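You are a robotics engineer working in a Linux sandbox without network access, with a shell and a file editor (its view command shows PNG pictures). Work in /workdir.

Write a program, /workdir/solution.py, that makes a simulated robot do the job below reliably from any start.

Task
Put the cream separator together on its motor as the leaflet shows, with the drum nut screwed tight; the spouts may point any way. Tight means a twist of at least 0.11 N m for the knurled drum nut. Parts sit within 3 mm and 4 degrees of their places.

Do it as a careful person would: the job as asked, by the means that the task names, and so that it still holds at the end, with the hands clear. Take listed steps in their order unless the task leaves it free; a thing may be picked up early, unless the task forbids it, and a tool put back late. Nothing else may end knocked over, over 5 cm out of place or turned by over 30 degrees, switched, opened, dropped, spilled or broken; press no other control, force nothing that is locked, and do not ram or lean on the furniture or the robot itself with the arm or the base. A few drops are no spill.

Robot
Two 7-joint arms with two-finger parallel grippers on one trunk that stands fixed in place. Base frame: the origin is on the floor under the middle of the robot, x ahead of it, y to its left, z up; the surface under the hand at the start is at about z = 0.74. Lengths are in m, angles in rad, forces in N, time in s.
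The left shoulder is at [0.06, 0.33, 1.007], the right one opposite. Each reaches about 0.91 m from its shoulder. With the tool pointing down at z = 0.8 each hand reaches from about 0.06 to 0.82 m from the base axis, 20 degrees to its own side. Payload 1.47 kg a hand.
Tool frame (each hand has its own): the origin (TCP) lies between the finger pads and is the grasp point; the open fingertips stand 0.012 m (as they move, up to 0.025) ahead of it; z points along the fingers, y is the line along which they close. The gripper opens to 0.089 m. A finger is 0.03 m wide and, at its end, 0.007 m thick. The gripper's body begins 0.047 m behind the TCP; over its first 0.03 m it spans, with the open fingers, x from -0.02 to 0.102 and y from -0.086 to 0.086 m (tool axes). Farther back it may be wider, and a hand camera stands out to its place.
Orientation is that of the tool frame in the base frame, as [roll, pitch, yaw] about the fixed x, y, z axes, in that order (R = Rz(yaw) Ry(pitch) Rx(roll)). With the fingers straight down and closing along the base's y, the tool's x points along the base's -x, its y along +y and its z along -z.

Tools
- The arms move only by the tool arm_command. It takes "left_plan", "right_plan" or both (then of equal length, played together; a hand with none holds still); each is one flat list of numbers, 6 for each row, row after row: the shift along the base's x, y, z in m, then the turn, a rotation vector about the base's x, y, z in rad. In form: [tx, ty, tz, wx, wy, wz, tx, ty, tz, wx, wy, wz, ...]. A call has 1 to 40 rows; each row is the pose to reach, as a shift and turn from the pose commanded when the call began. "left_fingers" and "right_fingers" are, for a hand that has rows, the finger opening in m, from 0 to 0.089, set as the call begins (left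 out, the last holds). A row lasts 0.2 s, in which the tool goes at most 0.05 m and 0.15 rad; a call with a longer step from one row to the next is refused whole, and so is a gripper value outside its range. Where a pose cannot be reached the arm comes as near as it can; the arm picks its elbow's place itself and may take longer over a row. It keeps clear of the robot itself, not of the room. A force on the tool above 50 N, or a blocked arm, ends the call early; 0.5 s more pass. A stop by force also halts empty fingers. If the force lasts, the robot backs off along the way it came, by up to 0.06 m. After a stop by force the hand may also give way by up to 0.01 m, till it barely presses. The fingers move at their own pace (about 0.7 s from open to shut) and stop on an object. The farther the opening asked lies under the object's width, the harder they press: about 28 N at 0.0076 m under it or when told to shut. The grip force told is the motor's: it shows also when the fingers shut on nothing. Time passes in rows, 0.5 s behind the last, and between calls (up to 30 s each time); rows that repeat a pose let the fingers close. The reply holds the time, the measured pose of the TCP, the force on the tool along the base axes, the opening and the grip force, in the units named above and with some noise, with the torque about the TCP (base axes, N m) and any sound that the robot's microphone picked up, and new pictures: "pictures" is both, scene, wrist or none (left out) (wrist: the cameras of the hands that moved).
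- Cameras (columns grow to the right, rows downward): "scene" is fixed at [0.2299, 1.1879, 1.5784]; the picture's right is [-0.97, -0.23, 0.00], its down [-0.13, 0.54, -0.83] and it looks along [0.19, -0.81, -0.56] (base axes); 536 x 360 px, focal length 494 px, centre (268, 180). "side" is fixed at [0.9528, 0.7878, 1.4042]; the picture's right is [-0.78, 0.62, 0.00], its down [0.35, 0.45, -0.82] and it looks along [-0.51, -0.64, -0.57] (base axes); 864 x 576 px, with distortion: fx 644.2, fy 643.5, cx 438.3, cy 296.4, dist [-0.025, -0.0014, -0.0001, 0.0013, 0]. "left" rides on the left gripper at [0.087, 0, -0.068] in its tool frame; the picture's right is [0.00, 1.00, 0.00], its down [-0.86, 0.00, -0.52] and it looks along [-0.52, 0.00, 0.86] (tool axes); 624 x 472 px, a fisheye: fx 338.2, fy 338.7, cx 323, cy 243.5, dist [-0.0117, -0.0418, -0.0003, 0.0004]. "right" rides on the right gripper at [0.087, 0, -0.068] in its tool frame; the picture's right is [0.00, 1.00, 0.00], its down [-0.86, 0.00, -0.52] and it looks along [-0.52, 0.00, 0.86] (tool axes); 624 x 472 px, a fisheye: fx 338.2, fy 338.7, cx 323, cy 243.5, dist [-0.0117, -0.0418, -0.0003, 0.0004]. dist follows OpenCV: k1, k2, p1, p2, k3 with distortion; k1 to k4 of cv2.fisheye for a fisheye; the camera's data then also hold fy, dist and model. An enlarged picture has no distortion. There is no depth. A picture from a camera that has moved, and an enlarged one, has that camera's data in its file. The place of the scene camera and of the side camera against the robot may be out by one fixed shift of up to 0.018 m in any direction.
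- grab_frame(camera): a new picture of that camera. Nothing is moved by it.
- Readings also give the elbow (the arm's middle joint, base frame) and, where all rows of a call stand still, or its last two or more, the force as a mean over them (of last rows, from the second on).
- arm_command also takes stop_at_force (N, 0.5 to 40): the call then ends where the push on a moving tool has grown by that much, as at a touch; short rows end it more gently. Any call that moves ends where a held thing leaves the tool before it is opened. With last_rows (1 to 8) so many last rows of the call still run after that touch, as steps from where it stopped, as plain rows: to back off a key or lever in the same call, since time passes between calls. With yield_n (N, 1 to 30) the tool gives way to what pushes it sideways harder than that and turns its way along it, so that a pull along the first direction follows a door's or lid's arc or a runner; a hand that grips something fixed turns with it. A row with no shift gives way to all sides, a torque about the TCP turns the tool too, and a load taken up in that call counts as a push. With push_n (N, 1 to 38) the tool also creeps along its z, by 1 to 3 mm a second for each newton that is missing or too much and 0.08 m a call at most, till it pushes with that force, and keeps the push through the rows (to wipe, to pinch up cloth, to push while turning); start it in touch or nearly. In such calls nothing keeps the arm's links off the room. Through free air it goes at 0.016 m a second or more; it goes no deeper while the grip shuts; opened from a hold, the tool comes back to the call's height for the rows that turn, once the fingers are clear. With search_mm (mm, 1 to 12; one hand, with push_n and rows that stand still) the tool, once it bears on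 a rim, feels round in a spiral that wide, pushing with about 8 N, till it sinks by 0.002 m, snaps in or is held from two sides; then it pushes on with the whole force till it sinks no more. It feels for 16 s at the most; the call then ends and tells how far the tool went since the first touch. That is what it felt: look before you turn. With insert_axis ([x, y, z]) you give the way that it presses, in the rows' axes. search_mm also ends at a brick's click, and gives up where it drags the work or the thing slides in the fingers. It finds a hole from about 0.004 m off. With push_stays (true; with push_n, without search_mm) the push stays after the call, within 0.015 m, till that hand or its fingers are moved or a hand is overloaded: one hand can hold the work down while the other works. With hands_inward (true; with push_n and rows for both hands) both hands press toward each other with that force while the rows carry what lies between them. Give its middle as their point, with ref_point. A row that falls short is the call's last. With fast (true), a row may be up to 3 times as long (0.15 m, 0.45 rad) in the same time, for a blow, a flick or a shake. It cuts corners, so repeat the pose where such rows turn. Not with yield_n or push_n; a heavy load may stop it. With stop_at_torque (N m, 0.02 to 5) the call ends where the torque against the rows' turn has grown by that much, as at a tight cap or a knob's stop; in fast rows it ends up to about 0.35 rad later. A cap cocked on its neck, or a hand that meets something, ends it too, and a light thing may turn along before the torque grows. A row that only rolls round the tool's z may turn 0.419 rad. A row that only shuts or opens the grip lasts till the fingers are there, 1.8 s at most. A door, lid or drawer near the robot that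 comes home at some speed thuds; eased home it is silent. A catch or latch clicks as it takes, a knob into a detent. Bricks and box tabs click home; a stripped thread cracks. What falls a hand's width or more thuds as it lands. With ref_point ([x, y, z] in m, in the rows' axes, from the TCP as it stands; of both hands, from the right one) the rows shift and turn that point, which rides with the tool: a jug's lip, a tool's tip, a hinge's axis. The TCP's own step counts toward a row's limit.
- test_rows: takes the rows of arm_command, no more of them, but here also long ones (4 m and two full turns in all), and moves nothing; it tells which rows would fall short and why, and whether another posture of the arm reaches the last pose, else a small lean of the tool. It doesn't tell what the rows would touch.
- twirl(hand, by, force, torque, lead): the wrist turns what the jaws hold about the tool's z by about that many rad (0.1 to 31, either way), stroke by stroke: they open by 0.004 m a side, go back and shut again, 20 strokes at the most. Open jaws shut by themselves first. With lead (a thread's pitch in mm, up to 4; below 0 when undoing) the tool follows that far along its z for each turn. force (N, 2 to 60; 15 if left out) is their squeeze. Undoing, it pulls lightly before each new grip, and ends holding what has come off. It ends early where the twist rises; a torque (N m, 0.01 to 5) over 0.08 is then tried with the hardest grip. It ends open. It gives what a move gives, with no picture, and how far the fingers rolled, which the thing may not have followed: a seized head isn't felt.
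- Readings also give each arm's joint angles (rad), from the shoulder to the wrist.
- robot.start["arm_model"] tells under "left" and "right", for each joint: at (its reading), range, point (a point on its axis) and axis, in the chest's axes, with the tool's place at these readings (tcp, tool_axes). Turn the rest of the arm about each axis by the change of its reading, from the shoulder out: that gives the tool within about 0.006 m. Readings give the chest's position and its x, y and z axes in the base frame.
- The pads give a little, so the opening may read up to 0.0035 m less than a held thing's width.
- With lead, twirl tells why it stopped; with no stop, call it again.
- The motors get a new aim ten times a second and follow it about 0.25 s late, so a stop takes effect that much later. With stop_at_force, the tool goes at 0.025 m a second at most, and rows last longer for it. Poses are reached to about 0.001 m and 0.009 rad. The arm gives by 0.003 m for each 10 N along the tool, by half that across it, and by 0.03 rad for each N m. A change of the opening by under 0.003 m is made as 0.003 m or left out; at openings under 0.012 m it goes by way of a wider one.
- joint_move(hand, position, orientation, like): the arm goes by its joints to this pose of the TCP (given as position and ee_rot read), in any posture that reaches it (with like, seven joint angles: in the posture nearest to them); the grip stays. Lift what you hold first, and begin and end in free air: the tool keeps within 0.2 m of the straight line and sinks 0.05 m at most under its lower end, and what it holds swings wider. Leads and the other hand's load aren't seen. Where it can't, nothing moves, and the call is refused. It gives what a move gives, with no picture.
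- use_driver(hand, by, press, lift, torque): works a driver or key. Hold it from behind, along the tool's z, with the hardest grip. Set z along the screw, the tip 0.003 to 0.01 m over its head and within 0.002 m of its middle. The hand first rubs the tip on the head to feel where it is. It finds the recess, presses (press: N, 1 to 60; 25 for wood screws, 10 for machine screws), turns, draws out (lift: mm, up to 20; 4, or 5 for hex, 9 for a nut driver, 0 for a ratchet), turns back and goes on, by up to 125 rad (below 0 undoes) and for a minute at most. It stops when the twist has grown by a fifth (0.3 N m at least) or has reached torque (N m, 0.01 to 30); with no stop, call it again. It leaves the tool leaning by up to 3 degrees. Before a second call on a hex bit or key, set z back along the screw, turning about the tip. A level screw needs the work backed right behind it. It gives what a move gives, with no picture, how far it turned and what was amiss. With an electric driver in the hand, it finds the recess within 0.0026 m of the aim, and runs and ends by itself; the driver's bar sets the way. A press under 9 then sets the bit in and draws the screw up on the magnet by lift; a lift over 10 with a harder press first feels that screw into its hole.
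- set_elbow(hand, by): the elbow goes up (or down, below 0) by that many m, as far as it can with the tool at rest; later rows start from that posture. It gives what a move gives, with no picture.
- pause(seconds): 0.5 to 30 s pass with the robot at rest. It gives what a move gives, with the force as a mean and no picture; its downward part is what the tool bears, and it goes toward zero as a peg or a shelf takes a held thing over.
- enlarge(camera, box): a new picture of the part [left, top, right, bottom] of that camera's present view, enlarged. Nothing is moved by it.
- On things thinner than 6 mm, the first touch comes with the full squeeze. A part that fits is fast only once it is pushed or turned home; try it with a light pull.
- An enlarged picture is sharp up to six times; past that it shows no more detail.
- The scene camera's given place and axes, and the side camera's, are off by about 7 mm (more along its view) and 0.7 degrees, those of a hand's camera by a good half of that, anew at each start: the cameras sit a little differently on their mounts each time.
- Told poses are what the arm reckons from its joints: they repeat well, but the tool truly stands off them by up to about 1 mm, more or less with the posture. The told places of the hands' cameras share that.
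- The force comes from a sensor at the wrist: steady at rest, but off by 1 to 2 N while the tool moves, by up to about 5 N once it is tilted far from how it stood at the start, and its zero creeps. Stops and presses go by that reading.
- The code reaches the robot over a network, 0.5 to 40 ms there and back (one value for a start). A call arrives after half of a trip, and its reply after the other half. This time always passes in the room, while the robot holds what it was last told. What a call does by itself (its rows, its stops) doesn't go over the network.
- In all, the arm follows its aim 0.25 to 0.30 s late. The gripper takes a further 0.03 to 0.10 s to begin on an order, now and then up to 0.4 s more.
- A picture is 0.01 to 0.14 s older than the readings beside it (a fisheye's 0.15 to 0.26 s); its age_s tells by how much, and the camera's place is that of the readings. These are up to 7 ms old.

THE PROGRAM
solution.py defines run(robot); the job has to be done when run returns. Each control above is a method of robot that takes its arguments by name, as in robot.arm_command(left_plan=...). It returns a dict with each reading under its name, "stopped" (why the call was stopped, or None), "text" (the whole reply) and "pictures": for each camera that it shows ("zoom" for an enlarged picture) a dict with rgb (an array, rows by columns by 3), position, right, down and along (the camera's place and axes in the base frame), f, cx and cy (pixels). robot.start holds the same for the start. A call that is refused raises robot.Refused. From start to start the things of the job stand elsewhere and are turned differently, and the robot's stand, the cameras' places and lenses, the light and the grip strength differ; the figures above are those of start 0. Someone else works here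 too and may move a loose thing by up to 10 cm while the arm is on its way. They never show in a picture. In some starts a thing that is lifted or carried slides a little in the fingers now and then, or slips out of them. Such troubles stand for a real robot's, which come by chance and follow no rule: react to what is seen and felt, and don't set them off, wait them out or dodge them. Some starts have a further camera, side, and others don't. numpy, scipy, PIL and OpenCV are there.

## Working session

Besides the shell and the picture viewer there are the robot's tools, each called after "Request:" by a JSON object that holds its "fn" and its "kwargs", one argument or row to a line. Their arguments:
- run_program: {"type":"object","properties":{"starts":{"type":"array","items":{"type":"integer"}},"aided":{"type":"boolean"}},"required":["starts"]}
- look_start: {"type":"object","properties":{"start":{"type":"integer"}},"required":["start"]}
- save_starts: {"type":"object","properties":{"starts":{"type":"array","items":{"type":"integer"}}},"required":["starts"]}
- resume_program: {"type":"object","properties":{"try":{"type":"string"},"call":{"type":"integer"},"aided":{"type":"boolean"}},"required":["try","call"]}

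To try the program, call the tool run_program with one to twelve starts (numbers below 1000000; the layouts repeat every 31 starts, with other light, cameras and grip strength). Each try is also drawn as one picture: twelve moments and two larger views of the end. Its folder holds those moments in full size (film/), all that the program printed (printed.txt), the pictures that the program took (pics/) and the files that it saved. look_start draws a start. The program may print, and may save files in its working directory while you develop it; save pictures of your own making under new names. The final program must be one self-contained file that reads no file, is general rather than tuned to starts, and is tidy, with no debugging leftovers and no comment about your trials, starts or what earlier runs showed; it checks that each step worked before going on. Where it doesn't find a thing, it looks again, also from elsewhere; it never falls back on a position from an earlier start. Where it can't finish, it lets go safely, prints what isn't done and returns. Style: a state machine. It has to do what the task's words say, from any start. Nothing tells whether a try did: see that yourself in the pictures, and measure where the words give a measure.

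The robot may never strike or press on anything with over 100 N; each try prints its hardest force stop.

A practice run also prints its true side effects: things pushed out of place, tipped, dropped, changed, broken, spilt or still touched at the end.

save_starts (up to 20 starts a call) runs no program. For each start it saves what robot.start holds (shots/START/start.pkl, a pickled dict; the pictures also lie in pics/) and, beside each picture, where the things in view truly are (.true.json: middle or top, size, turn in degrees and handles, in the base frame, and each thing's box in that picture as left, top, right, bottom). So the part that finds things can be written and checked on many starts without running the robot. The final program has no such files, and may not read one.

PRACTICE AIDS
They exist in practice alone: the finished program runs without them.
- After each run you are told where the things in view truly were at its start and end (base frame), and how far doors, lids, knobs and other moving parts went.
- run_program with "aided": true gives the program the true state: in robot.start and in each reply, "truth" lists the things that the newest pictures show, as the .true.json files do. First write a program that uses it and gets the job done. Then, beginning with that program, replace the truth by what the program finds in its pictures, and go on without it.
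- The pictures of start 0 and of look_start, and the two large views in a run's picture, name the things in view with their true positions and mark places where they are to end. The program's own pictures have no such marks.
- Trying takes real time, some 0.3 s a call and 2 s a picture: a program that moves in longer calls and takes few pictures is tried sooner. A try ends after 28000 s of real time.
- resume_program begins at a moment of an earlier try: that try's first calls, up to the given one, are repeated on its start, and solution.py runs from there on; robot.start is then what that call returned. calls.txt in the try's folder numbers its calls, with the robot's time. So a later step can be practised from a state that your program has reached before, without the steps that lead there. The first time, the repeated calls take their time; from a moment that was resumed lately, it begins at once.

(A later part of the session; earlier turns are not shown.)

```bash
cd /workdir && cat dev/p1_vision.py
```

```text
"""Puts the cream separator together on its motor, in the order of the leaflet.

Every part is a body of revolution.  The hand cameras find the parts by the
edges of their profiles, and a state machine picks, carries, seats and checks
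them one by one.  Lengths are in metres and angles in radians unless marked.
"""
import copy
import itertools
from dataclasses import dataclass, fields

import cv2
import numpy as np
from scipy import ndimage, optimize, spatial
from scipy.spatial.transform import Rotation

MM = 0.001
TABLE = 0.74
UP = np.array([0.0, 0.0, 1.0])
CELL, TILE = 2.5 * MM, 24       # the search grid on the table, and the cells to a tile's side
SURE = 0.5                      # share of its edges that a picture shows of a body that is there
PIPE_HEIGHT = 17 * MM           # of a pipe's middle over its spout's foot


def unit(v):
    return v / np.linalg.norm(v, axis=-1, keepdims=True)


def turn(vector):
    return Rotation.from_rotvec(vector).as_matrix()


def heading(angle):
    return np.array([np.cos(angle), np.sin(angle), 0.0])


def apart(a, b):
    """Distance of two points as seen from above."""
    return float(np.hypot(a[0] - b[0], a[1] - b[1]))


def grid(*axes):
    return np.stack(np.meshgrid(*axes, indexing="ij"), -1).reshape(-1, len(axes))


def span(reach, step):
    n = int(np.ceil(reach / step - 1e-9))
    return np.arange(-n, n + 1) * step


# ------------------------------------------------------------------ shapes

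class Shape:
    """A body of revolution.  The profile, as (radius, height) in mm, runs up
    the outside and down the inside; `soft` names its corners that are round,
    and `pipe` is how far a pipe reaches out from its axis."""

    def __init__(self, name, tint, profile, soft=(), pipe=0):
        self.name, self.tint, self.soft, self.pipe = name, tint, soft, pipe * MM
        self.profile = np.array(profile, float) * MM
        self.radius, self.height = self.profile.max(0)
        step = np.diff(self.profile, axis=0)
        self.normals = unit(np.c_[step[:, 1], -step[:, 0]])

    def outline(self, eye, spacing):
        """Points and tangents of the edges seen from `eye`, in its own frame."""
        points, tangents = [], []
        far, toward = np.hypot(eye[0], eye[1]) + 1e-9, np.arctan2(eye[1], eye[0])
        for i, (r, z) in enumerate(self.profile):
            a = np.linspace(0, 2 * np.pi, int(2 * np.pi * r / spacing), endpoint=False) + i
            if i in self.soft:
                before, after = (n[0] * (far * np.cos(a - toward) - r) + n[1] * (eye[2] - z)
                                 for n in (self.normals[i - 1], self.normals[i]))
                a = a[before * after < 0]
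            points.append(np.c_[r * np.cos(a), r * np.sin(a), np.full(len(a), z)])
            tangents.append(np.c_[-np.sin(a), np.cos(a), np.zeros(len(a))])
        for low, high, n in zip(self.profile, self.profile[1:], self.normals):
            count = int(np.linalg.norm(high - low) / spacing)
            if n[0] < 0.1 or count == 0:
                continue
            grazing = (n[0] * low[0] - n[1] * (eye[2] - low[1])) / (n[0] * far)
            if abs(grazing) < 1:
                r, z = (low + np.outer((np.arange(count) + 0.5) / count, high - low)).T
                for a in toward + np.arccos(grazing) * np.array([1, -1]):
                    points.append(np.outer(r, heading(a)) + np.outer(z, UP))
                    along = unit((high - low)[0] * heading(a) + (high - low)[1] * UP)
                    tangents.append(np.tile(along, (count, 1)))
        points, tangents = np.vstack(points), np.vstack(tangents)
        seen = ~self.hides(points, eye)
        return points[seen], tangents[seen]

    def hides(self, points, eye):
        """Which of the points this body hides from `eye`, in its own frame."""
        d = unit(eye - points)
        hidden = np.zeros(len(points), bool)
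        for (r1, z1), (r2, z2) in zip(self.profile, self.profile[1:]):
            if z1 == z2:
                t = (z1 - points[:, 2]) / (d[:, 2] + 1e-12)
                r = np.hypot(*(points[:, :2] + t[:, None] * d[:, :2]).T)
                hidden |= (t > 0.4 * MM) & (r > min(r1, r2)) & (r < max(r1, r2))
                continue
            slope = (r2 - r1) / (z2 - z1)
            r = r1 + slope * (points[:, 2] - z1)
            a = d[:, 0] ** 2 + d[:, 1] ** 2 - (slope * d[:, 2]) ** 2 + 1e-12
            b = (points[:, :2] * d[:, :2]).sum(1) - r * slope * d[:, 2]
            square = b * b - a * ((points[:, :2] ** 2).sum(1) - r * r)
            for sign in (1, -1):
                t = (sign * np.sqrt(np.maximum(square, 0)) - b) / a
                z = points[:, 2] + t * d[:, 2]
                hidden |= (square > 0) & (t > 0.4 * MM) & (z > min(z1, z2)) & (z < max(z1, z2))
        return hidden

    def skin(self, count=16):
        """Points spread over the faces, in its own frame."""
        area = (self.profile[:-1, 0] + self.profile[1:, 0]) \
            * np.linalg.norm(np.diff(self.profile, axis=0), axis=1)
        total = np.r_[0, np.cumsum(area)]
        share = (np.arange(count * count) + 0.5) / count ** 2 * total[-1]
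        r, z = (np.interp(share, total, column) for column in self.profile.T)
        a = np.arange(len(r)) * 2.4
        return np.c_[r * np.cos(a), r * np.sin(a), z]

    def marks(self, spacing):
        """Points (radius, height) along the profile."""
        return np.vstack([np.linspace(a, b, int(np.linalg.norm(b - a) / spacing) + 2)
                          for a, b in zip(self.profile, self.profile[1:])])

    def roof(self, radii):
        """How high it rises at these distances from its axis."""
        r, z = self.marks(0.5 * MM).T
        highest = np.full(int(self.radius / MM) + 2, -np.inf)
        np.maximum.at(highest, (r / MM).astype(int), z)
        return highest[np.minimum(radii / MM, len(highest) - 1).astype(int)]

    def resting_tilts(self):
        """The tilts at which it may lie on a flat top."""
        corners = np.vstack([self.profile, [0, self.height], [0, 0], [self.profile[0, 0], 0]])
        hull = spatial.ConvexHull(corners)
        long = np.linalg.norm(np.diff(corners[hull.simplices], axis=1)[:, 0], axis=1) > 8 * MM
        return {0.0, *np.round(np.arccos(-hull.equations[long & (hull.equations[:, 0] > -0.5), 1]), 2)}


MOTOR = Shape("motor", "pale", [
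    (77, 0), (77, 6), (77.5, 12), (69.2, 48), (67, 55.4), (61, 60), (53, 60.3), (53, 92),
    (48.5, 92), (47, 90.4), (47, 60), (12, 60), (12, 64), (5, 64), (5, 84), (3.2, 88), (0, 88)],
    soft=(1, 2, 3, 4, 5, 14))
BRACKETS = np.array([(86, 28), (104, 9)]) * MM      # reach and height of the motor's feet
BASE = Shape("drum base", "pale", [
    (0, 0), (36, 0), (36, 7.4), (32.2, 8.2), (12.5, 8.6), (12.5, 23.8), (11.7, 24.7), (9, 24.7),
    (9.1, 73.8), (7.5, 75.7), (0, 75.7)], soft=(7,))
CONE = Shape("drum cone", "pale", [
    (12, 15.5), (30.7, 0), (13, 17.4), (13, 23), (12.2, 24.2), (10.6, 24.2), (9.5, 23.2),
    (9.5, 15.2)])
HOOD = Shape("drum hood", "pale", [
    (35.6, 0), (35.6, 29), (15.5, 49.1), (15.5, 56), (14.7, 57.1), (10.6, 57.1), (9.5, 56.1),
    (9.5, 48.3)])
NUT = Shape("drum nut", "yellow", [
    (15.7, 0), (15.7, 12), (15, 13), (10.5, 13), (9.5, 12), (9.5, 1)])
SKIM = Shape("skim milk spout", "blue", [
    (58, 6.5), (58, 32), (56, 32), (55, 30.7), (55, 9), (41.5, 9), (41.3, 19), (39, 18.8),
    (39, 6)], pipe=125)
CREAM = Shape("cream spout", "yellow", [
    (58, 6.5), (58, 32), (56, 32), (55, 30.7), (55, 9), (31.5, 9), (31.3, 19), (29, 18.8),
    (29, 6)], pipe=107)
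CHAMBER = Shape("float chamber", "pale", [
    (58, 6), (58, 10), (36.3, 10), (36.1, 34), (33.8, 34), (33, 32.6), (33, 10), (2.8, 10)])
FLOAT = Shape("float", "red", [(0, 0), (28.3, 0), (28.5, 11.6), (27, 13.1), (0, 13.1)])
HOPPER = Shape("milk hopper", "pale", [
    (41, 7), (75.1, 35.4), (75.1, 58), (73.8, 58), (73.8, 36.6), (40, 9.6), (10.8, 9.6),
    (10.2, 25.6), (7, 25.6), (5.8, 23.7), (5.8, 10)])
PLUG = Shape("hopper plug", "black", [
    (0, 0), (3.2, 0), (4.9, 2.3), (4.9, 14.5), (8, 14.5), (8, 18), (4.4, 18), (4.4, 45.5),
    (9, 45.5), (11, 47.7), (11, 61), (10.3, 62.5), (8.2, 64), (0, 64)],
    soft=(1, 2, 3, 6, 7, 8, 9, 10, 11, 12))
BLOCK = Shape("round block", "wood", [(24, 0), (24, 19), (23.2, 20), (6.7, 20), (5.7, 19), (5.7, 5)])

# Bounds on redness, blueness and brightness, each as a logarithm against the table's.
TINTS = {"pale": ((-0.7, -0.25, -0.7), (0.0, 0.35, 1.5)),
         "yellow": ((-0.5, -1.8, -0.9), (0.25, -0.25, 1.5)),
         "blue": ((-1.3, 0.2, -0.9), (-0.3, 0.9, 1.0)),
         "red": ((0.05, -0.3, -0.2), (1.2, 0.35, 1.5)),
         "black": ((-0.6, -0.3, -2.0), (0.3, 0.35, -0.25)),
         "wood": ((-0.4, -0.35, -0.2), (-0.05, 0.05, 0.8))}


@dataclass(eq=False)
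class Body:
    """A shape somewhere: `foot` is the lower end of its axis."""
    shape: Shape
    foot: np.ndarray
    axis: np.ndarray = None
    score: float = 0.0
    pipe: float = None

    def __post_init__(self):
        self.foot = np.array(self.foot, float)
        self.axis = UP if self.axis is None else unit(np.array(self.axis, float))

    @property
    def frame(self):
        x = unit(np.cross(np.eye(3)[np.argmin(np.abs(self.axis))], self.axis))
        return np.c_[x, np.cross(self.axis, x), self.axis]

    @property
    def tilt(self):
        return float(np.arccos(np.clip(self.axis[2], -1, 1)))

    @property
    def fallen(self):
        """Whether it does not stand squarely on the table."""
        return self.tilt > 0.06 or self.foot[2] > TABLE + 3 * MM

    @property
    def middle(self):
        return self.at(self.shape.height / 2)

    def at(self, height):
        return self.foot + self.axis * height

    def moved(self, shift, twist=np.zeros(3), pivot=np.zeros(3)):
        rotation = turn(twist)
        return Body(self.shape, pivot + shift + rotation @ (self.foot - pivot),
                    rotation @ self.axis, self.score, self.pipe)

    def outline(self, eye, spacing):
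        frame = self.frame
        points, tangents = self.shape.outline((eye - self.foot) @ frame, spacing)
        return self.foot + points @ frame.T, tangents @ frame.T

    def hides(self, points, eye):
        frame = self.frame
        return self.shape.hides((points - self.foot) @ frame, (eye - self.foot) @ frame)

    def rings(self, count=24):
        a = np.linspace(0, 2 * np.pi, count, endpoint=False)
        own = [np.c_[r * np.cos(a), r * np.sin(a), np.full(count, z)] for r, z in self.shape.profile]
        return self.foot + np.vstack(own) @ self.frame.T

    def points(self):
        """Points all over it, and round its foot."""
        sole = self.rings()[:24] - self.shape.profile[0, 1] * self.axis
        return np.vstack([sole, self.rings(), self.foot + self.shape.skin() @ self.frame.T])


# ------------------------------------------------------------------ pictures

def fingertip(opening):
    """How far the fingertips stand ahead of the TCP."""
    return np.sqrt(0.055 ** 2 - (opening / 2 - 0.0085) ** 2) - 0.0297


def hand_boxes(opening):
    """Corners (low, high) in the tool frame of what a hand's camera sees of the hand."""
    w, tip = opening / 2, fingertip(opening)
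    boxes = [((-0.03, -0.055, -0.15), (0.03, 0.055, -0.046))]
    for x, near, far, back, front in ((0.017, -0.001, 0.009, 0.042, -0.001),
                                      (0.011, 0.0, 0.017, 0.042, 0.007),
                                      (0.016, -0.01, 0.045, 0.11, 0.038)):
        boxes.append(((-x, w + near, tip - back), (x, w + far, tip - front)))
        boxes.append(((-x, -w - far, tip - back), (x, -w - near, tip - front)))
    return np.array(boxes)


class View:
    """A picture from a hand's camera.  `mount` corrects the told place of the
    camera: a shift and a turn in the camera's own axes."""
    BINS = 8

    def __init__(self, picture, tool, opening, mount):
        self.picture, self.tool, self.opening = picture, tool, opening
        self.f, self.fy = picture["f"], picture.get("fy", picture["f"])
        self.middle = np.array([picture["cx"], picture["cy"]])
        self.fisheye = picture["dist"] if picture.get("model") == "fisheye" else None
        self.remount(mount)
        self.rgb = picture["rgb"]
        self.size = np.array(self.rgb.shape[1::-1])
        self.tone = cv2.GaussianBlur(np.sqrt(self.rgb.astype(np.float32) + 4), (0, 0), 0.7)
        self.grain = 0.02 + float(np.median(np.linalg.norm(self.gradient(1), axis=2)))
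        self.maps = {}

    def gradient(self, across):
        return cv2.Sobel(self.tone, cv2.CV_32F, across, 1 - across) / 8

    def remount(self, mount):
        axes = np.array([self.picture[k] for k in ("right", "down", "along")], float).T
        self.eye = self.picture["position"] + axes @ mount[:3]
        self.axes = axes @ turn(mount[3:])

    def project(self, points):
        c = (np.atleast_2d(points) - self.eye) @ self.axes
        if self.fisheye is None:
            scale = 1 / np.maximum(c[:, 2], 1e-3)
        else:
            r = np.hypot(c[:, 0], c[:, 1]) + 1e-9
            t = np.arctan2(r, c[:, 2])
            bent = t * np.polyval([*self.fisheye[::-1], 1], t * t)
            scale = np.where(t < 1.25, bent, 10) / r
        return self.middle + c[:, :2] * scale[:, None] * [self.f, self.fy]

    def pixel(self, point):
        """How much a pixel covers at a point."""
        return np.linalg.norm(point - self.eye) / self.f

    def shows(self, points, pixels):
        """Which points lie in the picture and are not behind the hand."""
        good = ((pixels > 3) & (pixels < self.size - 4)).all(1)
        if self.fisheye is not None:
            good &= np.linalg.norm(pixels - self.middle, axis=1) < 0.92 * self.f
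        position, axes = self.tool
        eye = (self.eye - position) @ axes
        rays = (points - position) @ axes - eye + 1e-12
        for box in hand_boxes(self.opening):
            t = (box[:, None] - eye) / rays
            enter, leave = t.min(0).max(1), t.max(0).min(1)
            good &= ~((enter < leave) & (enter < 1) & (leave > 0))
        return good

    def edges(self, body, spacing, others=()):
        """The body's visible edge points, their pixels and their normals there,
        and what share of its outline they are."""
        points, tangents = body.outline(self.eye, spacing)
        pixels = self.project(points)
        along = unit(self.project(points + 0.1 * MM * tangents) - pixels + 1e-12)
        good = self.shows(points, pixels)
        for other in others:
            good &= ~other.hides(points, self.eye)
        normals = np.c_[-along[:, 1], along[:, 0]]
        return points[good], pixels[good], normals[good], good.sum() / max(len(good), 1)

    def edge_maps(self, slack):
        """For each direction, how much an edge across it lies within `slack` pixels."""
        slack = int(round(slack))
        if 0 not in self.maps:
            dx, dy = self.gradient(1), self.gradient(0)
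            slopes = [np.linalg.norm(dx * float(np.cos(a)) + dy * float(np.sin(a)), axis=2)
< truncated lines 335-336 >
...= []
            for k, slope in enumerate(slopes):
                crest = slope - 0.6 * slopes[k - self.BINS // 2] \
                    - 0.5 * cv2.blur(slope, (9, 9)) - 0.5 * self.grain
                crest = np.maximum(crest, 0)
                maps.append((255 * crest / (crest + 1.5 * self.grain) + 0.5).astype(np.uint8))
            self.maps[0] = np.array(maps)
        if slack not in self.maps:
            disc = cv2.getStructuringElement(cv2.MORPH_ELLIPSE, (2 * slack + 1,) * 2)
            self.maps[slack] = np.array([
                cv2.blur(cv2.dilate(m, disc), (slack | 1,) * 2) for m in self.maps[0]])
        return self.maps[slack]

    def without(self, bodies):
        """This view, blind to the edges that these bodies account for."""
        view, maps = copy.copy(self), self.edge_maps(0).copy()
        for body in bodies:
            others = [other for other in bodies if other is not body and apart(other.foot, body.foot) < 0.15]
            _, pixels, normals, _ = self.edges(body, 2 * self.pixel(body.foot), others)
            for pixel, k in zip((pixels + 0.5).astype(int).tolist(), self.bins(normals)):
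                for near in (k - 1, k, (k + 1) % self.BINS):
                    cv2.circle(maps[near], pixel, 3, 0, -1)
        view.maps = {0: maps}
        return view

    def bins(self, normals):
        return np.round(np.arctan2(normals[:, 1], normals[:, 0]) / np.pi * self.BINS).astype(int) % self.BINS

    def match(self, pixels, normals, slack):
        """Edge strength at pixels (..., n, 2) whose edges have these normals (n, 2)."""
        u = np.clip((pixels + 0.5).astype(np.int32), 0, self.size - 1)
        return self.edge_maps(slack)[self.bins(normals), u[..., 1], u[..., 0]] / np.float32(255)

    def nearest_edges(self, pixels, normals, width):
        """How far along each normal the likeliest edge lies, and how sure that is."""
        s = span(2 * width + 1.5, 0.5)
        along = np.c_[normals[:, 1], -normals[:, 0]]
        line = 0
        for k in (-1.5, 0, 1.5):
            q = ((pixels + k * along)[:, None] + s[:, None] * normals[:, None]).astype(np.float32)
            line = line + cv2.remap(self.tone, q[..., 0], q[..., 1], cv2.INTER_LINEAR,
                                    borderMode=cv2.BORDER_REPLICATE) / 3
        slope = np.linalg.norm(line[:, 4:] - line[:, :-4], axis=2) / 2
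        before, here, after, s = slope[:, :-2], slope[:, 1:-1], slope[:, 2:], s[3:-3]
        peak = np.maximum(here - self.grain, 0) * ((here > before) & (here >= after))
        sure = peak / (peak + 3 * self.grain) * np.exp(-0.5 * (s / width) ** 2)
        best = (np.arange(len(pixels)), sure.argmax(1))
        bend = np.maximum(2 * here[best] - before[best] - after[best], 1e-6)
        return s[best[1]] + np.clip(0.25 * (after[best] - before[best]) / bend, -0.25, 0.25), sure[best]

    def sample(self, image, points):
        u = np.clip((self.project(points) + 0.5).astype(int), 0, self.size - 1)
        return image[u[:, 1], u[:, 0]]

    def tints(self, points):
        """Redness, blueness and brightness at the points, as logarithms."""
        r, g, b = 2 * np.log(self.sample(self.tone, points)).T
        return np.c_[r - g, b - g, np.maximum(np.maximum(r, g), b)]

    def sees(self, points, others=()):
        good = self.shows(points, self.project(points))
        for other in others:
            good &= ~other.hides(points, self.eye)
        return good

    def cover(self, bodies):
        """The pixels that the bodies take up."""
        mask = np.zeros(self.rgb.shape[:2], np.uint8)
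        for body in bodies:
            pixels = np.clip(self.project(body.rings()), -4000, 4000)
            cv2.fillConvexPoly(mask, cv2.convexHull(pixels.astype(np.int32)), 1)
        return mask


# ------------------------------------------------------------------ finding and fitting

def flow(view, points, moves, pivot):
    """Pixel motion (n, 2, k) of the points for each of the moves (k, 6)."""
    here, tiny = view.project(points), 1e-3
    return np.stack([(view.project(points + tiny * (m[:3] + np.cross(m[3:], points - pivot))) - here)
                     / tiny for m in moves], -1)


def rate(view, body, others=()):
    """How well the picture bears out the body (0 to 1), and how much of it is in view."""
    pixel = view.pixel(body.foot)
    _, pixels, normals, share = view.edges(body, max(3 * pixel, 1 * MM), others)
    if len(pixels) < 8:
        return 0.0, 0.0
    return float(view.match(pixels, normals, 1).mean()), share


def scan(view, body, moves, pivot, others=()):
    """Tries poses on ever finer grids.  Each of the moves (k, 6), a shift and a
    turn about the pivot, is as large as the pose may be off in that way."""
    spacing = max(body.shape.radius / 14, 2 * view.pixel(body.foot))
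    for _ in range(6):
        points, pixels, normals, _ = view.edges(body, spacing, others)
        if len(points) < 8:
            break
        motion = flow(view, points, moves, pivot)
        slopes = np.einsum("nik,ni->nk", motion, normals)
        squares, mix = np.linalg.eigh(slopes.T @ slopes / len(slopes))
        moves, motion, reach = mix.T @ moves, motion @ mix, np.sqrt(2 * np.abs(squares)) + 1e-6
        step = 1.0
        while np.prod(2 * np.round(reach / step) + 1) > 5000:
            step *= 1.2
        amounts = grid(*[span(step * np.round(r / step), step) / r for r in reach])
        spots = pixels + (amounts @ motion.reshape(-1, len(moves)).T).reshape(len(amounts), -1, 2)
        scores = view.match(spots, normals, max(0.6 * step, 1)).mean(1) - 0.005 * (amounts ** 2).sum(1)
        body = body.moved(*np.split(amounts[scores.argmax()] @ moves, 2), pivot)
        if step == 1:
            break
        moves = moves * np.minimum(1, 2 * step / reach)[:, None]
    return body


def refine(views, body, moves, pivot, others=(), widths=(3, 2, 1.5, 1.2, 1)):
    """Pulls the body's edges onto those of the pictures.  Each of the moves (k, 6)
    is as large as the pose may be expected to be off in that way."""
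    total = np.zeros(len(moves))
    for width in widths:
        marks = []
        for view in views:
            points, pixels, normals, _ = view.edges(body, max(3 * view.pixel(body.foot), 0.7 * MM), others)
            if len(points) >= 8:
                marks.append((*view.nearest_edges(pixels, normals, width),
                              np.einsum("nik,ni->nk", flow(view, points, moves, pivot), normals)))
        if not marks:
            break
        gaps, sure, slopes = map(np.concatenate, zip(*marks))
        step = np.zeros(len(moves))
        for _ in range(3):
            weight = 0.1 * sure / (1 + ((gaps - slopes @ step) / (0.6 * width)) ** 2)
            step = np.linalg.solve(slopes.T @ (slopes * weight[:, None]) + np.eye(len(moves)),
                                   slopes.T @ (gaps * weight) - total)
        total += step
        body = body.moved(*np.split(step @ moves, 2), pivot)
    body = body.moved(np.zeros(3))
    scores, shares = np.array([rate(view, body, others) for view in views]).T
    body.score = float(scores @ shares / max(shares.sum(), 1e-9))
    return body


def likelier(near, far):
    """Of two fits, the one near what was expected, unless the other is clearly better."""
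    return far if far.score > near.score + 0.04 else near


def fit(view, body, moves, pivot, others=()):
    return refine([view], scan(view, body, moves, pivot, others), moves, pivot, others)


def doubts(body, reach, rise, lean):
    """Moves by `reach` sideways, by `rise` up or down, and by `lean` of the body's axis."""
    moves = np.vstack([np.diag([reach, reach, rise, 0, 0, 0])[:3], np.c_[np.zeros((2, 3)), lean * body.frame.T[:2]]])
    return moves[moves.any(1)]


def locate(view, body, reach, others=(), rise=0.7 * MM, lean=0.0):
    """The body near where it is expected."""
    return fit(view, body, doubts(body, reach, rise, lean), body.middle, others)


def relocate(view, body, reach, others=()):
    """A loose body near where it was seen before."""
    rise, lean = (4 * MM, 0.1) if body.fallen else (0.7 * MM, 0.02)
    return locate(view, body, reach, others, rise, lean)


def glance(view, body, shifts, slack):
    """Rough scores of the body when moved by each of the shifts, and how much of it is then in view."""
    there = body.moved(np.median(shifts, 0))
    points, tangents = there.outline(view.eye, max(body.shape.radius / 5, 4 * MM))
    along = unit(view.project(points + 0.1 * MM * tangents) - view.project(points) + 1e-12)
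    spots = view.project((points - there.foot + body.foot + shifts[:, None]).reshape(-1, 3))
    spots = np.clip(spots, 0, view.size - 1).reshape(len(shifts), -1, 2)
    good = open_pixels(view)[spots[..., 1].astype(int), spots[..., 0].astype(int)]
    strength = view.match(spots, np.c_[-along[:, 1], along[:, 0]], slack / view.pixel(there.foot))
    return (strength * good).mean(1), good.mean(1)


def sweep(views, body, corner, where, known):
    """Scores of the body when set down at the marked points of a grid on the table."""
    offsets = (grid(np.arange(TILE), np.arange(TILE)) - (TILE - 1) / 2) * CELL
    sums, weights = np.zeros((2,) + where.shape)
    tiles = np.argwhere(where.reshape(len(where) // TILE, TILE, -1, TILE).any((1, 3)))
    for view in views:
        free = (1 - view.cover(known)) * open_pixels(view)
        score, weight = np.zeros((2,) + sums.shape)
        for i, j in tiles:
            middle = corner + (np.array([i, j]) * TILE + (TILE - 1) / 2) * CELL
            there = body.moved(np.r_[middle - body.foot[:2], 0])
            pixel = view.pixel(there.foot)
            around = view.project(there.foot)[0]
            if pixel > 2 * MM or (around < -40).any() or (around > view.size + 40).any():
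                continue
            points, tangents = there.outline(view.eye, max(body.shape.radius / 5, 3 * MM))
            pixels = view.project(points)
            along = unit(view.project(points + 0.1 * MM * tangents) - pixels + 1e-12)
            motion = flow(view, points, np.eye(6)[:2], there.foot)
            spots = pixels + (offsets @ motion.reshape(-1, 2).T).reshape(len(offsets), -1, 2)
            u = np.clip((spots + 0.5).astype(np.int32), 0, view.size - 1)
            good = free[u[..., 1], u[..., 0]]
            strength = view.match(spots, np.c_[-along[:, 1], along[:, 0]], max(1.3 * MM / pixel, 1))
            cell = np.s_[i * TILE:(i + 1) * TILE, j * TILE:(j + 1) * TILE]
            share = good.mean(1)
            score[cell] = ((strength * good).mean(1) / np.maximum(share, 0.7)).reshape(TILE, TILE)
            weight[cell] = (share ** 3 * (MM / pixel) ** 3).reshape(TILE, TILE)
        sums += ndimage.maximum_filter(score, 3) * weight
        weights += weight
    return where * sums / np.maximum(weights, 0.1)


def table_tint(view, around, radii):
    points = np.array([[*around[:2], TABLE]]) + np.vstack(
        [r * heading(a) for r in radii for a in np.arange(40) * np.pi / 20])
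    good = view.sees(points)
    return np.median(view.tints(points[good] if good.any() else points), 0)


def own_tint(view, body, others=()):
    points = body.foot + body.shape.skin() @ body.frame.T
    good = view.sees(points, [body, *others])
    return np.median(view.tints(points[good] if good.any() else points), 0)


def has_tint(view, body, others=()):
    """Whether a whole picture shows the body's colour there."""
    table = table_tint(view, body.foot, body.shape.radius + np.array([0.015, 0.03, 0.045]))
    low, high = TINTS[body.shape.tint]
    tint = own_tint(view, body, others) - table
    return bool(((tint > low) & (tint < high)).all())


def pipe_bearing(views, body, others=()):
    """Which way a spout's pipe points, from where its colour goes on outside
    the ring, and how clearly the pictures show that (0 to 1)."""
    angles, radii = np.arange(120) * np.pi / 60, np.linspace(0.075, body.shape.pipe - 0.005, 8)
    points = body.at(PIPE_HEIGHT) + np.vstack([np.outer(radii, heading(a)) for a in angles])
    alike, looks = np.zeros((2, len(points)))
    for view in views:
        if rate(view, body, others)[1] > 0.4 and has_tint(view, body, others):
            unlike = (view.tints(points) - own_tint(view, body, others))[:, :2]
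            seen = view.sees(points, [body, *others])
            alike += seen * np.exp(-(unlike ** 2).sum(1) / 0.35 ** 2)
            looks += seen
    alike = (alike / np.maximum(looks, 1)).reshape(len(angles), -1).mean(1)
    alike = ndimage.gaussian_filter1d(alike, 1.5, mode="wrap")
    return float(angles[alike.argmax()]), float(alike.max())


def calibrate(views, motor):
    """The camera's mount, and the motor's place as this arm reckons it, from
    enlarged pictures of the motor taken from several sides and heights."""
    seen = [locate(view, motor, 16 * MM, rise=7 * MM, lean=0.01) for view in views]
    good = [(view, body) for view, body in zip(views, seen) if body.score > SURE]
    if len(good) < 4:
        return None
    views, seen = zip(*good)
    doubt = np.array([4, 4, 4, 7, 7, 7, 15, 15]) * MM
    guess = np.zeros(8)
    for width in (2, 2, 1.5):
        marks = []
        for view, body in zip(views, seen):
            points, pixels, normals, _ = view.edges(body, 5 * view.pixel(body.foot))
            gaps, sure = view.nearest_edges(pixels, normals, width)
            marks.append((points - body.foot, pixels + gaps[:, None] * normals, normals * sure[:, None]))

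        def misses(guess):
            out = [3 * guess / doubt]
            for view, (points, pixels, normals) in zip(views, marks):
                view.remount(guess[:6])
                there = view.project(motor.foot + [*guess[6:], 0] + points)
                out.append(((there - pixels) * normals).sum(1))
            return np.concatenate(out)

        guess = optimize.least_squares(misses, guess, x_scale=doubt, loss="soft_l1", f_scale=2).x
        misses(guess)
        found = motor.moved(np.r_[guess[6:], 0])
        seen = [refine([view], found, np.eye(6)[:3] * MM, found.foot, widths=(5, 3, 2)) for view in views]
    return guess[:6], found.foot


def open_pixels(view):
    """The pixels that look past the hand."""
    if "open" not in view.maps:
        mask = np.zeros(view.rgb.shape[:2], np.uint8)
        mask[3:-3, 3:-3] = 1
        if view.fisheye is not None:
            rows, columns = np.indices(mask.shape)
            mask[np.hypot(columns - view.middle[0], rows - view.middle[1]) > 0.92 * view.f] = 0
        position, axes = view.tool
        for box in hand_boxes(view.opening):
            points = grid(*np.linspace(*box, 6).T) @ axes.T + position
            points = points[unit(points - view.eye) @ view.axes[:, 2] > 0.35]
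            if len(points) > 2:
                cv2.fillConvexPoly(mask, cv2.convexHull(view.project(points).astype(np.int32)), 0)
        view.maps["open"] = mask
    return view.maps["open"]
```

```bash
cd /workdir && cat dev/p2_arm.py
```

```text
# ------------------------------------------------------------------ arms

PADS, FINGERS = 14, 20      # so many of the hand's balls are its pads, and its whole fingers


class Trouble(Exception):
    """A step did not go as it should."""


def attitude(phi, lean=0.0):
    """Tool axes with the camera on the side `phi` and the fingers leaning that way."""
    c, s = np.cos(lean), np.sin(lean)
    out = heading(phi)
    return np.c_[c * out + s * UP, -heading(phi + np.pi / 2), s * out - c * UP]


def camera_side(axes):
    return np.arctan2(axes[0, 1], -axes[1, 1])


def wrapped(angle):
    return (angle + np.pi) % (2 * np.pi) - np.pi


def righting(axis, onto=UP):
    """The least turn that takes `axis` onto another direction."""
    cross = np.cross(axis, onto)
    size = np.linalg.norm(cross) + 1e-12
    return turn(cross / size * np.arctan2(size, axis @ onto))


def hand_balls(opening):
    """The hand as balls in the tool frame, from the fingertips back."""
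    w, tip = opening / 2, fingertip(opening)
    finger = [(x, w + 0.0035, tip - 0.005, 0.006) for x in (-0.011, 0, 0.011)] \
        + [(x, w + 0.006, tip - back, 0.010) for x in (-0.007, 0.007) for back in (0.018, 0.033)] \
        + [(0, w + 0.012, tip - 0.05, 0.017), (0, w + 0.024, -0.055, 0.018), (0, 0.04, -0.078, 0.022)]
    balls = [(x, side * y, z, r) for x, y, z, r in finger for side in (1, -1)]
    balls += [(0, y, -0.075, 0.032) for y in (-0.022, 0.022)]
    balls += [(0, y, z, 0.044) for y in (-0.01, 0.01) for z in (-0.11, -0.145)]
    balls += [(0, 0, z, 0.048) for z in (-0.185, -0.225, -0.26)]
    balls += [(-0.042, 0, -0.102, 0.024), (0.056, 0, -0.105, 0.018), (0.093, 0, -0.085, 0.025)]
    return np.c_[balls, np.zeros(len(balls))]


def gap_between(balls, others):
    gaps = np.linalg.norm(balls[:, None, :3] - others[:, :3], axis=2) - others[:, 3]
    return (gaps.min(1) - balls[:, 3:].sum(1)).min()


class Chain:
    """The kinematics of an arm, kept in the posture with the elbow over the
    line from the shoulder to the wrist."""
    FREE = [0, 1, 3, 4, 5, 6]

    def __init__(self, model, chest):
        self.zero, self.points = np.array(model["at"]), np.array(model["point"])
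        self.lines, self.limits = unit(np.array(model["axis"])), np.array(model["range"])
        self.tcp, self.tool = np.array(model["tcp"]), np.array(model["tool_axes"]).T
        self.chest = np.array(chest)
        self.shoulder = self.chest + self.points[0]
        self.cross = np.array([np.cross(np.eye(3), line) for line in self.lines])

    def forward(self, joints):
        """The tool's place and axes, and a point and the direction of each joint's axis."""
        by = (joints - self.zero)[:, None, None]
        turns = np.eye(3) + np.sin(by) * self.cross + (1 - np.cos(by)) * self.cross @ self.cross
        axes, origin, points, lines = np.eye(3), self.chest, [], []
        for rotation, point, line in zip(turns, self.points, self.lines):
            points.append(axes @ point + origin)
            lines.append(axes @ line)
            origin, axes = origin + axes @ (point - rotation @ point), axes @ rotation
        return axes @ self.tcp + origin, axes @ self.tool, np.array(points), np.array(lines)

    def bearing(self, point):
        return np.arctan2(point[1] - self.shoulder[1], point[0] - self.shoulder[0])

    def solve(self, position, axes):
        """Joint angles for a pose, or None."""
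        bearing, sense = self.bearing(position), self.lines[0, 2]
        roll = wrapped(bearing - camera_side(axes))
        seeds = [(0.3, 1.7, 0, 1.0, sense * roll)]
        if axes[2, 2] > -0.6:
            seeds = [(0.3, 2.3, forearm, wrist, roll) for forearm, wrist in
                     ((0, -0.8), (1.3, 1.0), (-1.3, 1.0)) for roll in (0, 1.6, -1.6)]
        for shoulder, *rest in seeds:
            joints = self.descend(np.array([sense * bearing, shoulder, 0, *rest]), position, axes)
            if joints is not None and 0.8 < joints[3] < 2.8 \
                    and ((joints > self.limits[:, 0] + 0.15) & (joints < self.limits[:, 1] - 0.15)).all():
                return joints
        return None

    def descend(self, joints, position, axes):
        for _ in range(14):
            place, tool, points, lines = self.forward(joints)
            error = np.r_[position - place, 0.3 * Rotation.from_matrix(axes @ tool.T).as_rotvec()]
            if np.abs(error).max() < 0.3 * MM:
                return joints
            slopes = np.c_[np.cross(lines, place - points), 0.3 * lines][self.FREE]
            step = np.linalg.solve(slopes @ slopes.T + 1e-4 * np.eye(6), slopes @ error)
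            joints[self.FREE] += step * min(1, 0.5 / np.abs(step).max())
        return None

    def balls(self, joints, opening, load=None):
        """Hand and arm as rows of x, y, z, radius and the radius of a flat disc
        about that ball.  `load` holds more such rows, in the tool frame."""
        position, axes, points, lines = self.forward(joints)
        balls = hand_balls(opening) if load is None else np.vstack([hand_balls(opening), load])
        balls[:, :3] = position + balls[:, :3] @ axes.T
        elbow, wrist = points[3], points[4]
        back = lines[4] * np.sign(lines[4] @ (elbow - wrist))
        return np.vstack([balls, [*elbow, 0.07, 0], [*(elbow + self.shoulder) / 2, 0.07, 0],
                          *([*wrist + t * back, 0.055, 0] for t in np.arange(6) * 0.065)])


class Link:
    """The robot and its latest readings."""

    def __init__(self, robot):
        self.robot, self.readings = robot, robot.start

    def call(self, control, **arguments):
        try:
            reply = getattr(self.robot, control)(**arguments)
        except self.robot.Refused as refusal:
            raise Trouble(f"{control} was refused: {refusal}") from None
        self.readings = {**self.readings, **reply}
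        return reply


class Arm:
    """One arm with its fingers and its camera.  The two arms reckon places a
    little differently, so each keeps its own place of the motor."""

    def __init__(self, link, side):
        self.link, self.side = link, side
        start = link.readings
        self.chain = Chain(start["arm_model"][side], start["chest position"])
        self.mount = np.zeros(6)
        self.lens = start["pictures"][side]
        self.lens_pose = self.position, self.axes
        self.parking = self.chain.shoulder + [0.3, 0, 0.05], attitude(0)
        self.motor = None
        self.settled = True

    def reading(self, name):
        return np.array(self.link.readings[f"{self.side}_{name}"], float)

    @property
    def position(self):
        return self.reading("position")

    @property
    def axes(self):
        return Rotation.from_euler("xyz", self.reading("ee_rot")).as_matrix()

    @property
    def opening(self):
        return float(self.reading("opening"))

    @property
    def joints(self):
        return self.reading("joint angles")

    def jump(self, position, axes, joints):
        """Goes through free air by the joints, in stages where they turn far."""
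        for stage in np.linspace(self.joints, joints, int(np.abs(joints - self.joints).max() / 2) + 2)[1:-1]:
            self.swing(*self.chain.forward(stage)[:2], stage)
        self.swing(position, axes, joints)

    def swing(self, position, axes, joints):
        """One such stage.  Where the robot refuses it, the tool follows the same path in rows."""
        self.settled = False
        try:
            stopped = self.link.call("joint_move", hand=self.side, position=position.tolist(), like=joints.tolist(),
                                     orientation=Rotation.from_matrix(axes).as_euler("xyz").tolist())["stopped"]
        except Trouble:
            poses = [self.chain.forward(stage)[:2] for stage in np.linspace(self.joints, joints, 5)[1:-1]]
            stopped = next(filter(None, (self.slide(*pose) for pose in [*poses, (position, axes)])), None)
        if stopped:
            raise Trouble(stopped)

    def rows(self, rows, **options):
        self.settled = False
        options[f"{self.side}_plan"] = np.ravel(rows).astype(float).tolist()
        return self.link.call("arm_command", **options)["stopped"]

    def slide(self, position, axes=None, step=0.03, **options):
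        """Goes in a straight line.  Returns why it stopped, or None."""
        twist = np.zeros(3) if axes is None else Rotation.from_matrix(axes @ self.axes.T).as_rotvec()
        shift = position - self.position
        count = int(np.ceil(max(np.linalg.norm(shift) / step, np.linalg.norm(twist) / 0.12, 1)))
        count = min(count, 40)
        return self.rows(np.outer(np.arange(1, count + 1) / count, np.r_[shift, twist]), **options)

    def fingers(self, opening):
        self.rows(np.zeros(6), **{f"{self.side}_fingers": float(np.clip(opening, 0, 0.089))})

    def twirl(self, by, torque, lead):
        """Turns what the jaws hold, stroke by stroke.  Returns why it stopped, or None."""
        self.settled = False
        return self.link.call("twirl", hand=self.side, by=by, force=15, torque=torque, lead=lead)["stopped"]

    def force(self):
        self.settle()
        return self.reading("force")

    def settle(self):
        if not self.settled:
            self.link.call("pause", seconds=0.5)
            self.settled = True

    def told_lens(self, position, axes):
        """The camera's data for a pose of the tool."""
        rotation = axes @ self.lens_pose[1].T
        lens = {**self.lens, **{k: rotation @ self.lens[k] for k in ("right", "down", "along")}}
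        lens["position"] = position + rotation @ (self.lens["position"] - self.lens_pose[0])
        return lens

    def view(self, picture):
        return View(picture, (self.position, self.axes), self.opening, self.mount)

    def look(self):
        """The whole picture of the hand's camera."""
        self.settle()
        return self.view(self.link.call("grab_frame", camera=self.side)["pictures"][self.side])

    def zoom(self, points, margin):
        """An enlarged picture that shows these points and a margin round them."""
        self.settle()
        whole = self.view(self.told_lens(self.position, self.axes))
        pixels = np.clip(whole.project(points), 0, whole.size)
        middle = (pixels.min(0) + pixels.max(0)) / 2
        half = np.ptp(pixels, axis=0).max() / 2 + margin / whole.pixel(points.mean(0))
        half = np.clip(half, 55, whole.size.min() / 2)
        middle = np.clip(middle, half, whole.size - half)
        box = np.r_[middle - half, middle + half].astype(int).tolist()
        return self.view(self.link.call("enlarge", camera=self.side, box=box)["pictures"]["zoom"])
```

```bash
cd /workdir && sed -n 1,290p dev/p3_bench.py
```

```text
# ------------------------------------------------------------------ the table

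def posts(body):
    """Upright cylinders (x, y, radius, top) that enclose a body and all under it."""
    marks = body.shape.marks(6 * MM)
    if body.shape is MOTOR:
        marks = np.vstack([marks, BRACKETS])
    r, z = marks.T
    if body.tilt < 0.1:
        marks = marks[~((r[:, None] <= r) & (z[:, None] <= z) & ((r + z)[:, None] < r + z)).any(1)]
    middles = body.foot + np.outer(marks[:, 1], body.axis)
    out = np.c_[middles[:, :2], marks[:, 0] + MM, middles[:, 2] + marks[:, 0] * np.sin(body.tilt)]
    return np.vstack([out, *([x, y, 0.011, z + 0.011] for x, y, z in pipe_points(body))])


def pipe_points(body):
    if body.pipe is None:
        return np.zeros((0, 3))
    return body.at(PIPE_HEIGHT) + np.outer(np.linspace(0.065, body.shape.pipe - 0.005, 5), heading(body.pipe))


def postures(shape):
    """The ways in which a fallen body may rest, with its middle at the origin,
    each with whether it rests so on the bare table."""
    most = 1.0 if shape not in GIRTHS else np.pi / 2 if shape in (NUT, FLOAT) else np.pi
    resting = shape.resting_tilts()
    for tilt in sorted({*resting, *np.arange(0.2, most, 0.22)}):
        if tilt < most + 0.01:
            for a in np.linspace(0, 2 * np.pi, int(26 * abs(np.sin(tilt))) + 1, endpoint=False):
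                axis = np.sin(tilt) * heading(a) + np.cos(tilt) * UP
                yield Body(shape, -axis * shape.height / 2, axis), tilt in resting


def find(views, shape):
    """A large thing that stands anywhere in front of the robot, or None."""
    corner, where = np.array([0.25, -0.42]), np.ones((9 * TILE, 14 * TILE), bool)
    scores = sweep(views, Body(shape, TABLE * UP), corner, where, [])
    body = Body(shape, [*corner + CELL * np.array(np.unravel_index(scores.argmax(), scores.shape)), TABLE])
    return body if scores.max() > SURE else None


class Bench:
    """What stands on the table, and how far a hand stays clear of it."""
    AREA, TILES = np.array([0.30, 0.69]), (12, 23)
    SLOPE = np.radians(60)

    def __init__(self, motor):
        self.motor, self.stack, self.loose, self.mistakes = motor, [motor], [], []
        self.corner = motor.foot[:2] - self.AREA
        self.xs, self.ys = (c + CELL * np.arange(n * TILE) for c, n in zip(self.corner, self.TILES))
        self.table = np.ones((len(self.xs), len(self.ys)), bool)
        self.back, self.sides = np.full(len(self.ys), np.inf), (-np.inf, np.inf)
        self.enclosures = {}

    @property
    def bodies(self):
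        return self.stack + self.loose

    @property
    def top(self):
        return max(body.at(body.shape.height)[2] for body in self.stack)

    def place_motor(self, foot):
        self.motor = self.stack[0] = Body(MOTOR, foot)

    def others(self, body):
        """The bodies that may hide some of this one."""
        return [other for other in self.bodies
                if other is not body and apart(other.foot, body.foot) < 0.25]

    def map_table(self, views):
        """Finds the bare table, its two ends, and what rises behind it."""
        cells = np.c_[grid(self.xs, self.ys), np.full(self.table.size, TABLE)]
        table, other, covered = np.zeros((3, self.table.size), bool)
        for view in views:
            shown = view.sample(open_pixels(view), cells) > 0
            hidden = shown & (view.sample(view.cover(self.bodies), cells) > 0)
            colour = table_tint(view, self.motor.foot, (0.12, 0.15, 0.18, 0.21))
            alike = np.linalg.norm((view.tints(cells) - colour)[:, :2], axis=1) < 0.2
            table |= shown & ~hidden & alike
            other |= shown & ~hidden & ~alike
            covered |= hidden
        self.table = table.reshape(self.table.shape)
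        blocked = ndimage.minimum_filter((~table & (other | ~covered)).reshape(self.table.shape), 19)
        blocked = ndimage.maximum_filter(blocked, 19)
        x, y = self.xs - self.motor.foot[0], self.ys - self.motor.foot[1]
        shut = blocked[np.abs(x) < 0.15].mean(0) > 0.8
        self.sides = (self.ys[shut & (y < 0)].max(initial=self.ys[0]),
                      self.ys[shut & (y > 0)].min(initial=self.ys[-1]))
        behind = np.logical_and.accumulate(blocked[::-1], 0)[::-1] & (x > 0.15)[:, None]
        self.back = ndimage.minimum_filter1d(np.where(behind, self.xs[:, None], self.xs[-1]).min(0), 31)

    def survey(self, views, shapes):
        """Finds the loose things of these shapes that stand upright, the large ones first."""
        self.loose = []
        self.map_table(views)
        for shape in sorted(set(shapes), key=lambda s: (s is BLOCK, -s.radius, s.name)):
            amid = ndimage.uniform_filter(self.table * 1.0, int((2 * shape.radius + 0.04) / CELL)) > 0.2
            scores = sweep(views, Body(shape, TABLE * UP), self.corner, amid, self.bodies)
            missing = shapes.count(shape)
            for _ in range(missing + 5):
                i, j = np.unravel_index(scores.argmax(), scores.shape)
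                body = self.confirm(views, Body(shape, [self.xs[i], self.ys[j], TABLE]))
                near = shape.radius if body else shape.radius / 2
                scores[np.hypot(*np.ix_(self.xs - self.xs[i], self.ys - self.ys[j])) < near] = 0
                if body:
                    self.loose.append(body)
                    missing -= 1
                if not missing:
                    break
        self.map_table(views)

    def confirm(self, views, body):
        """The body as the picture that shows it best places it, or None."""
        others = self.others(body)
        if any(apart(body.foot, other.foot) < 0.8 * (body.shape.radius + other.shape.radius) for other in others) \
                or any(m.shape is body.shape and apart(body.foot, m.foot) < 0.012 for m in self.mistakes):
            return None
        view = max(views, key=lambda v: rate(v, body, others)[1] ** 2 / v.pixel(body.foot))
        body = locate(view, body, 6 * MM, others)
        if body.score < SURE or not has_tint(view, body, others):
            return None
        if body.shape.pipe:
            body.pipe = pipe_bearing(views, body, others)[0]
        return body

    def seek(self, views, shape, around):
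        """A body that has fallen near this place and rests there in any way, or None."""
        found = []
        for body in self.guesses([view.without(self.bodies) for view in views], shape, around):
            others = self.others(body)
            view = max(views, key=lambda v: rate(v, body, others)[1])
            moves = doubts(body, 4 * MM, 4 * MM, 0.15)
            fits = [refine(views, start, moves, body.middle, others, widths=(4, 3, 2, 1.5, 1.2, 1))
                    for start in (body, scan(view, body, moves, body.middle, others))]
            found += [body for body in fits if body.points()[:, 2].min() > TABLE - 4 * MM
                      and has_tint(view, body, others)
                      and not any(o.shape is shape and np.linalg.norm(o.middle - body.middle) < 5 * MM for o in others)]
        body = max(found, key=lambda body: body.score, default=None)
        if body is None or body.score < SURE:
            return None
        if shape.pipe:
            body.pipe = pipe_bearing(views, body, self.others(body))[0]
        return body

    def guesses(self, views, shape, around, count=24):
        """The poses that best fit the pictures, of all in which the body touches what is under it."""
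        cells = grid(self.xs, self.ys)
        ground = np.full(len(cells), TABLE)
        for body in self.bodies:
            ground = np.maximum(ground, body.foot[2] + body.shape.roof(np.hypot(*(cells - body.foot[:2]).T)))
            for point in pipe_points(body):
                under = np.hypot(*(cells - point[:2]).T) < 0.009
                ground[under] = np.maximum(ground[under], point[2] + 0.008)
        ground = ground.reshape(self.table.shape)
        slack = max(2.5 * MM, 0.08 * max(shape.radius, shape.height))
        tiles = around[:2] + grid(*[span(0.1, 0.1)] * 2)[:, None] + grid(*[span(0.048, 1.6 * slack)] * 2)
        ranked = []
        for body, rests in postures(shape):
            points = body.points()[::3]
            for places in tiles:
                under = np.round((places[:, None] + points[:, :2] - self.corner) / CELL).astype(int)
                i, j = np.clip(under, 0, np.array(ground.shape) - 1).transpose(2, 0, 1)
                shifts = np.c_[places, (ground[i, j] - points[:, 2]).max(1)]
                shifts = shifts[rests | (ground[i, j].max(1) > TABLE)]
                if len(shifts):
                    scores, shares = np.mean([glance(view, body, shifts, slack) for view in views], 0)
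                    scores = scores / np.maximum(shares, 0.6)
                    ranked.append((scores.max(), body.moved(shifts[scores.argmax()])))
        return [body for _, body in sorted(ranked, key=lambda entry: -entry[0])[:count]]

    def free_spots(self, shape, near):
        """Places of bare table where a body would have room, the best first:
        those that are far from other things and not far from `near`."""
        spots = self.motor.foot + grid(span(0.12, 0.04) - 0.03, span(0.44, 0.04), [0])
        reach = max(shape.radius, shape.pipe)
        bare = ndimage.uniform_filter(self.table * 1.0, int((2 * reach + 0.04) / CELL))
        bare = bare[tuple(np.round((spots[:, :2] - self.corner) / CELL).astype(int).T)] > 0.7
        room = np.min([np.hypot(*(spots - other.middle).T[:2]) - max(other.shape.radius, other.shape.pipe)
                       - 0.03 * (other in self.stack) for other in self.bodies], 0) - reach
        order = np.argsort(0.2 * np.hypot(*(spots - near).T[:2]) - np.minimum(room, 0.12))
        return [spots[k] for k in order if bare[k] and room[k] > 0.01]

    def as_known(self, view, part):
        """Whether the loose things round a part still stand where they were seen."""
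        for body in self.others(part):
            others = self.others(body)
            if body in self.loose and rate(view, body, others)[1] > 0.8 \
                    and relocate(view, body, 6 * MM, others).score < 0.6 * body.score:
                return False
        return True

    def clearance(self, balls, without=()):
        """The least gap between the balls and the things, the table's ends and what is behind it."""
        for body in self.bodies:
            if body not in self.enclosures:
                self.enclosures[body] = posts(body)
        cylinders = np.vstack([[0, 0, 0, -np.inf]] + [self.enclosures[b] for b in self.bodies if b not in without])
        x, y, z, radius, disc = balls.T[:, :, None]
        aside = np.hypot(x - cylinders[:, 0], y - cylinders[:, 1]) - cylinders[:, 2] - disc
        things = np.hypot(np.maximum(aside, 0), np.maximum(z - cylinders[:, 3], 0)) - radius
        ends = np.minimum(y - self.sides[0], self.sides[1] - y) - radius - disc
        behind = (np.interp(y, self.ys, self.back) - x - disc) * np.sin(self.SLOPE) \
            + (z - TABLE) * np.cos(self.SLOPE) - radius
        return min(things.min(), ends.min(), behind.min(), (z - TABLE - radius)[PADS:].min())


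# ------------------------------------------------------------------ the leaflet's steps

@dataclass
class Step:
    """How a part is held and where it goes.  Given in mm; heights are those of
    its foot over the table."""
    shape: Shape
    seat: float         # its height when it is home
    meets: float        # its height where it first comes to a close fit
    guided: float       # its height under which it may be let go
    width: float        # its width between the pads
    gap: float          # the fingers' opening on the way down to it
    tips: float         # height of the fingertips over its foot
    rise: float         # how much higher they stay for each unit of the hand's slant
    aside: float = 0    # how far off its axis it is held
    along: float = 8    # how far toward the pads' lower corner a slanting hand holds it
    play: float = 2.2   # how far off the motor's axis it may be left

    def __post_init__(self):
        for field in fields(self)[1:]:
            setattr(self, field.name, getattr(self, field.name) * MM)

    @property
    def home(self):
        return NUT_HOME if self.shape is NUT else self.seat

    @property
    def sides(self):
        """The sides of its axis on which it may be held."""
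        return (1, -1) if self.aside else (0,)

    def grip(self, body, phi, lean, side=0):
        """The tool's place and axes for holding the body."""
        axes = righting(UP, body.axis) @ attitude(phi, lean)
        along = self.along * np.clip(lean / 0.15, -1, 1)
        tips = body.at(self.tips + self.rise * abs(np.tan(lean)))
        return tips + axes @ [along, side * self.aside, -fingertip(self.width)], axes

    def hover(self, body):
        """The way from that grip to where the hand stops to look."""
        return body.axis * (max(TABLE + 0.095, body.rings()[:, 2].max() + 0.025) - body.at(self.tips)[2])

    def lowest_tip(self, axes):
        """The height of the fingertips' lowest corner over the TCP."""
        return (grid([-0.016, 0.016], np.array([-1, 1]) * (self.gap / 2 + 0.007), [fingertip(self.width)]) @ axes[2]).min()


class Crosswise(Step):
    """The grip for a part that has fallen over: across its girth, with the fingers
    closing level.  `lean` is the hand's from the vertical, and `side` moves it along the pads."""

    def __init__(self, shape):
        width = 2 * shape.radius / MM
        super().__init__(shape, 0, 0, 0, width, min(width + 18, 89), GIRTHS[shape], 0)

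    @property
    def sides(self):
        return 0, 1, -1

    def grip(self, body, phi, lean, side=0):
        if np.sin(body.tilt) > 0.1:
            phi += wrapped(2 * (np.arctan2(*body.axis[1::-1]) - phi)) / 2
        axes = attitude(phi, lean)
        return body.at(self.tips) + axes @ [side * 9 * MM, 0, 6 * MM - fingertip(self.width)], axes

    def hover(self, body):
        return UP * np.linalg.norm(super().hover(body))


STEPS = [
    Step(BASE, 64.2, 88, 69, 18.2, 42, 48, 0),
    Step(CONE, 74, 126, 80, 25.8, 44, 17.6, 3),
    Step(CONE, 84, 126, 90, 25.8, 44, 17.6, 3),
    Step(CONE, 94, 126, 100, 25.8, 44, 17.6, 3),
    Step(HOOD, 72, 92, 77, 31, 50, 49.4, 3),
    Step(NUT, 139, 140, 140.5, 31, 50, 3, 6),
    Step(SKIM, 86, 92, 89.5, 5.2, 13, 14, 12, aside=56.4, along=0, play=1.3),
    Step(CREAM, 112, 118, 115.5, 5.2, 13, 14, 12, aside=56.4, along=0, play=1.3),
    Step(CHAMBER, 138, 144, 141.5, 72.4, 89, 15, 5, play=1.1),
    Step(FLOAT, 148, 169, 171.5, 57, 75, 5.5, 2, play=1.1),
    Step(HOPPER, 166, 172, 169.5, 21.4, 40, 12.5, 7, play=1.3),
```

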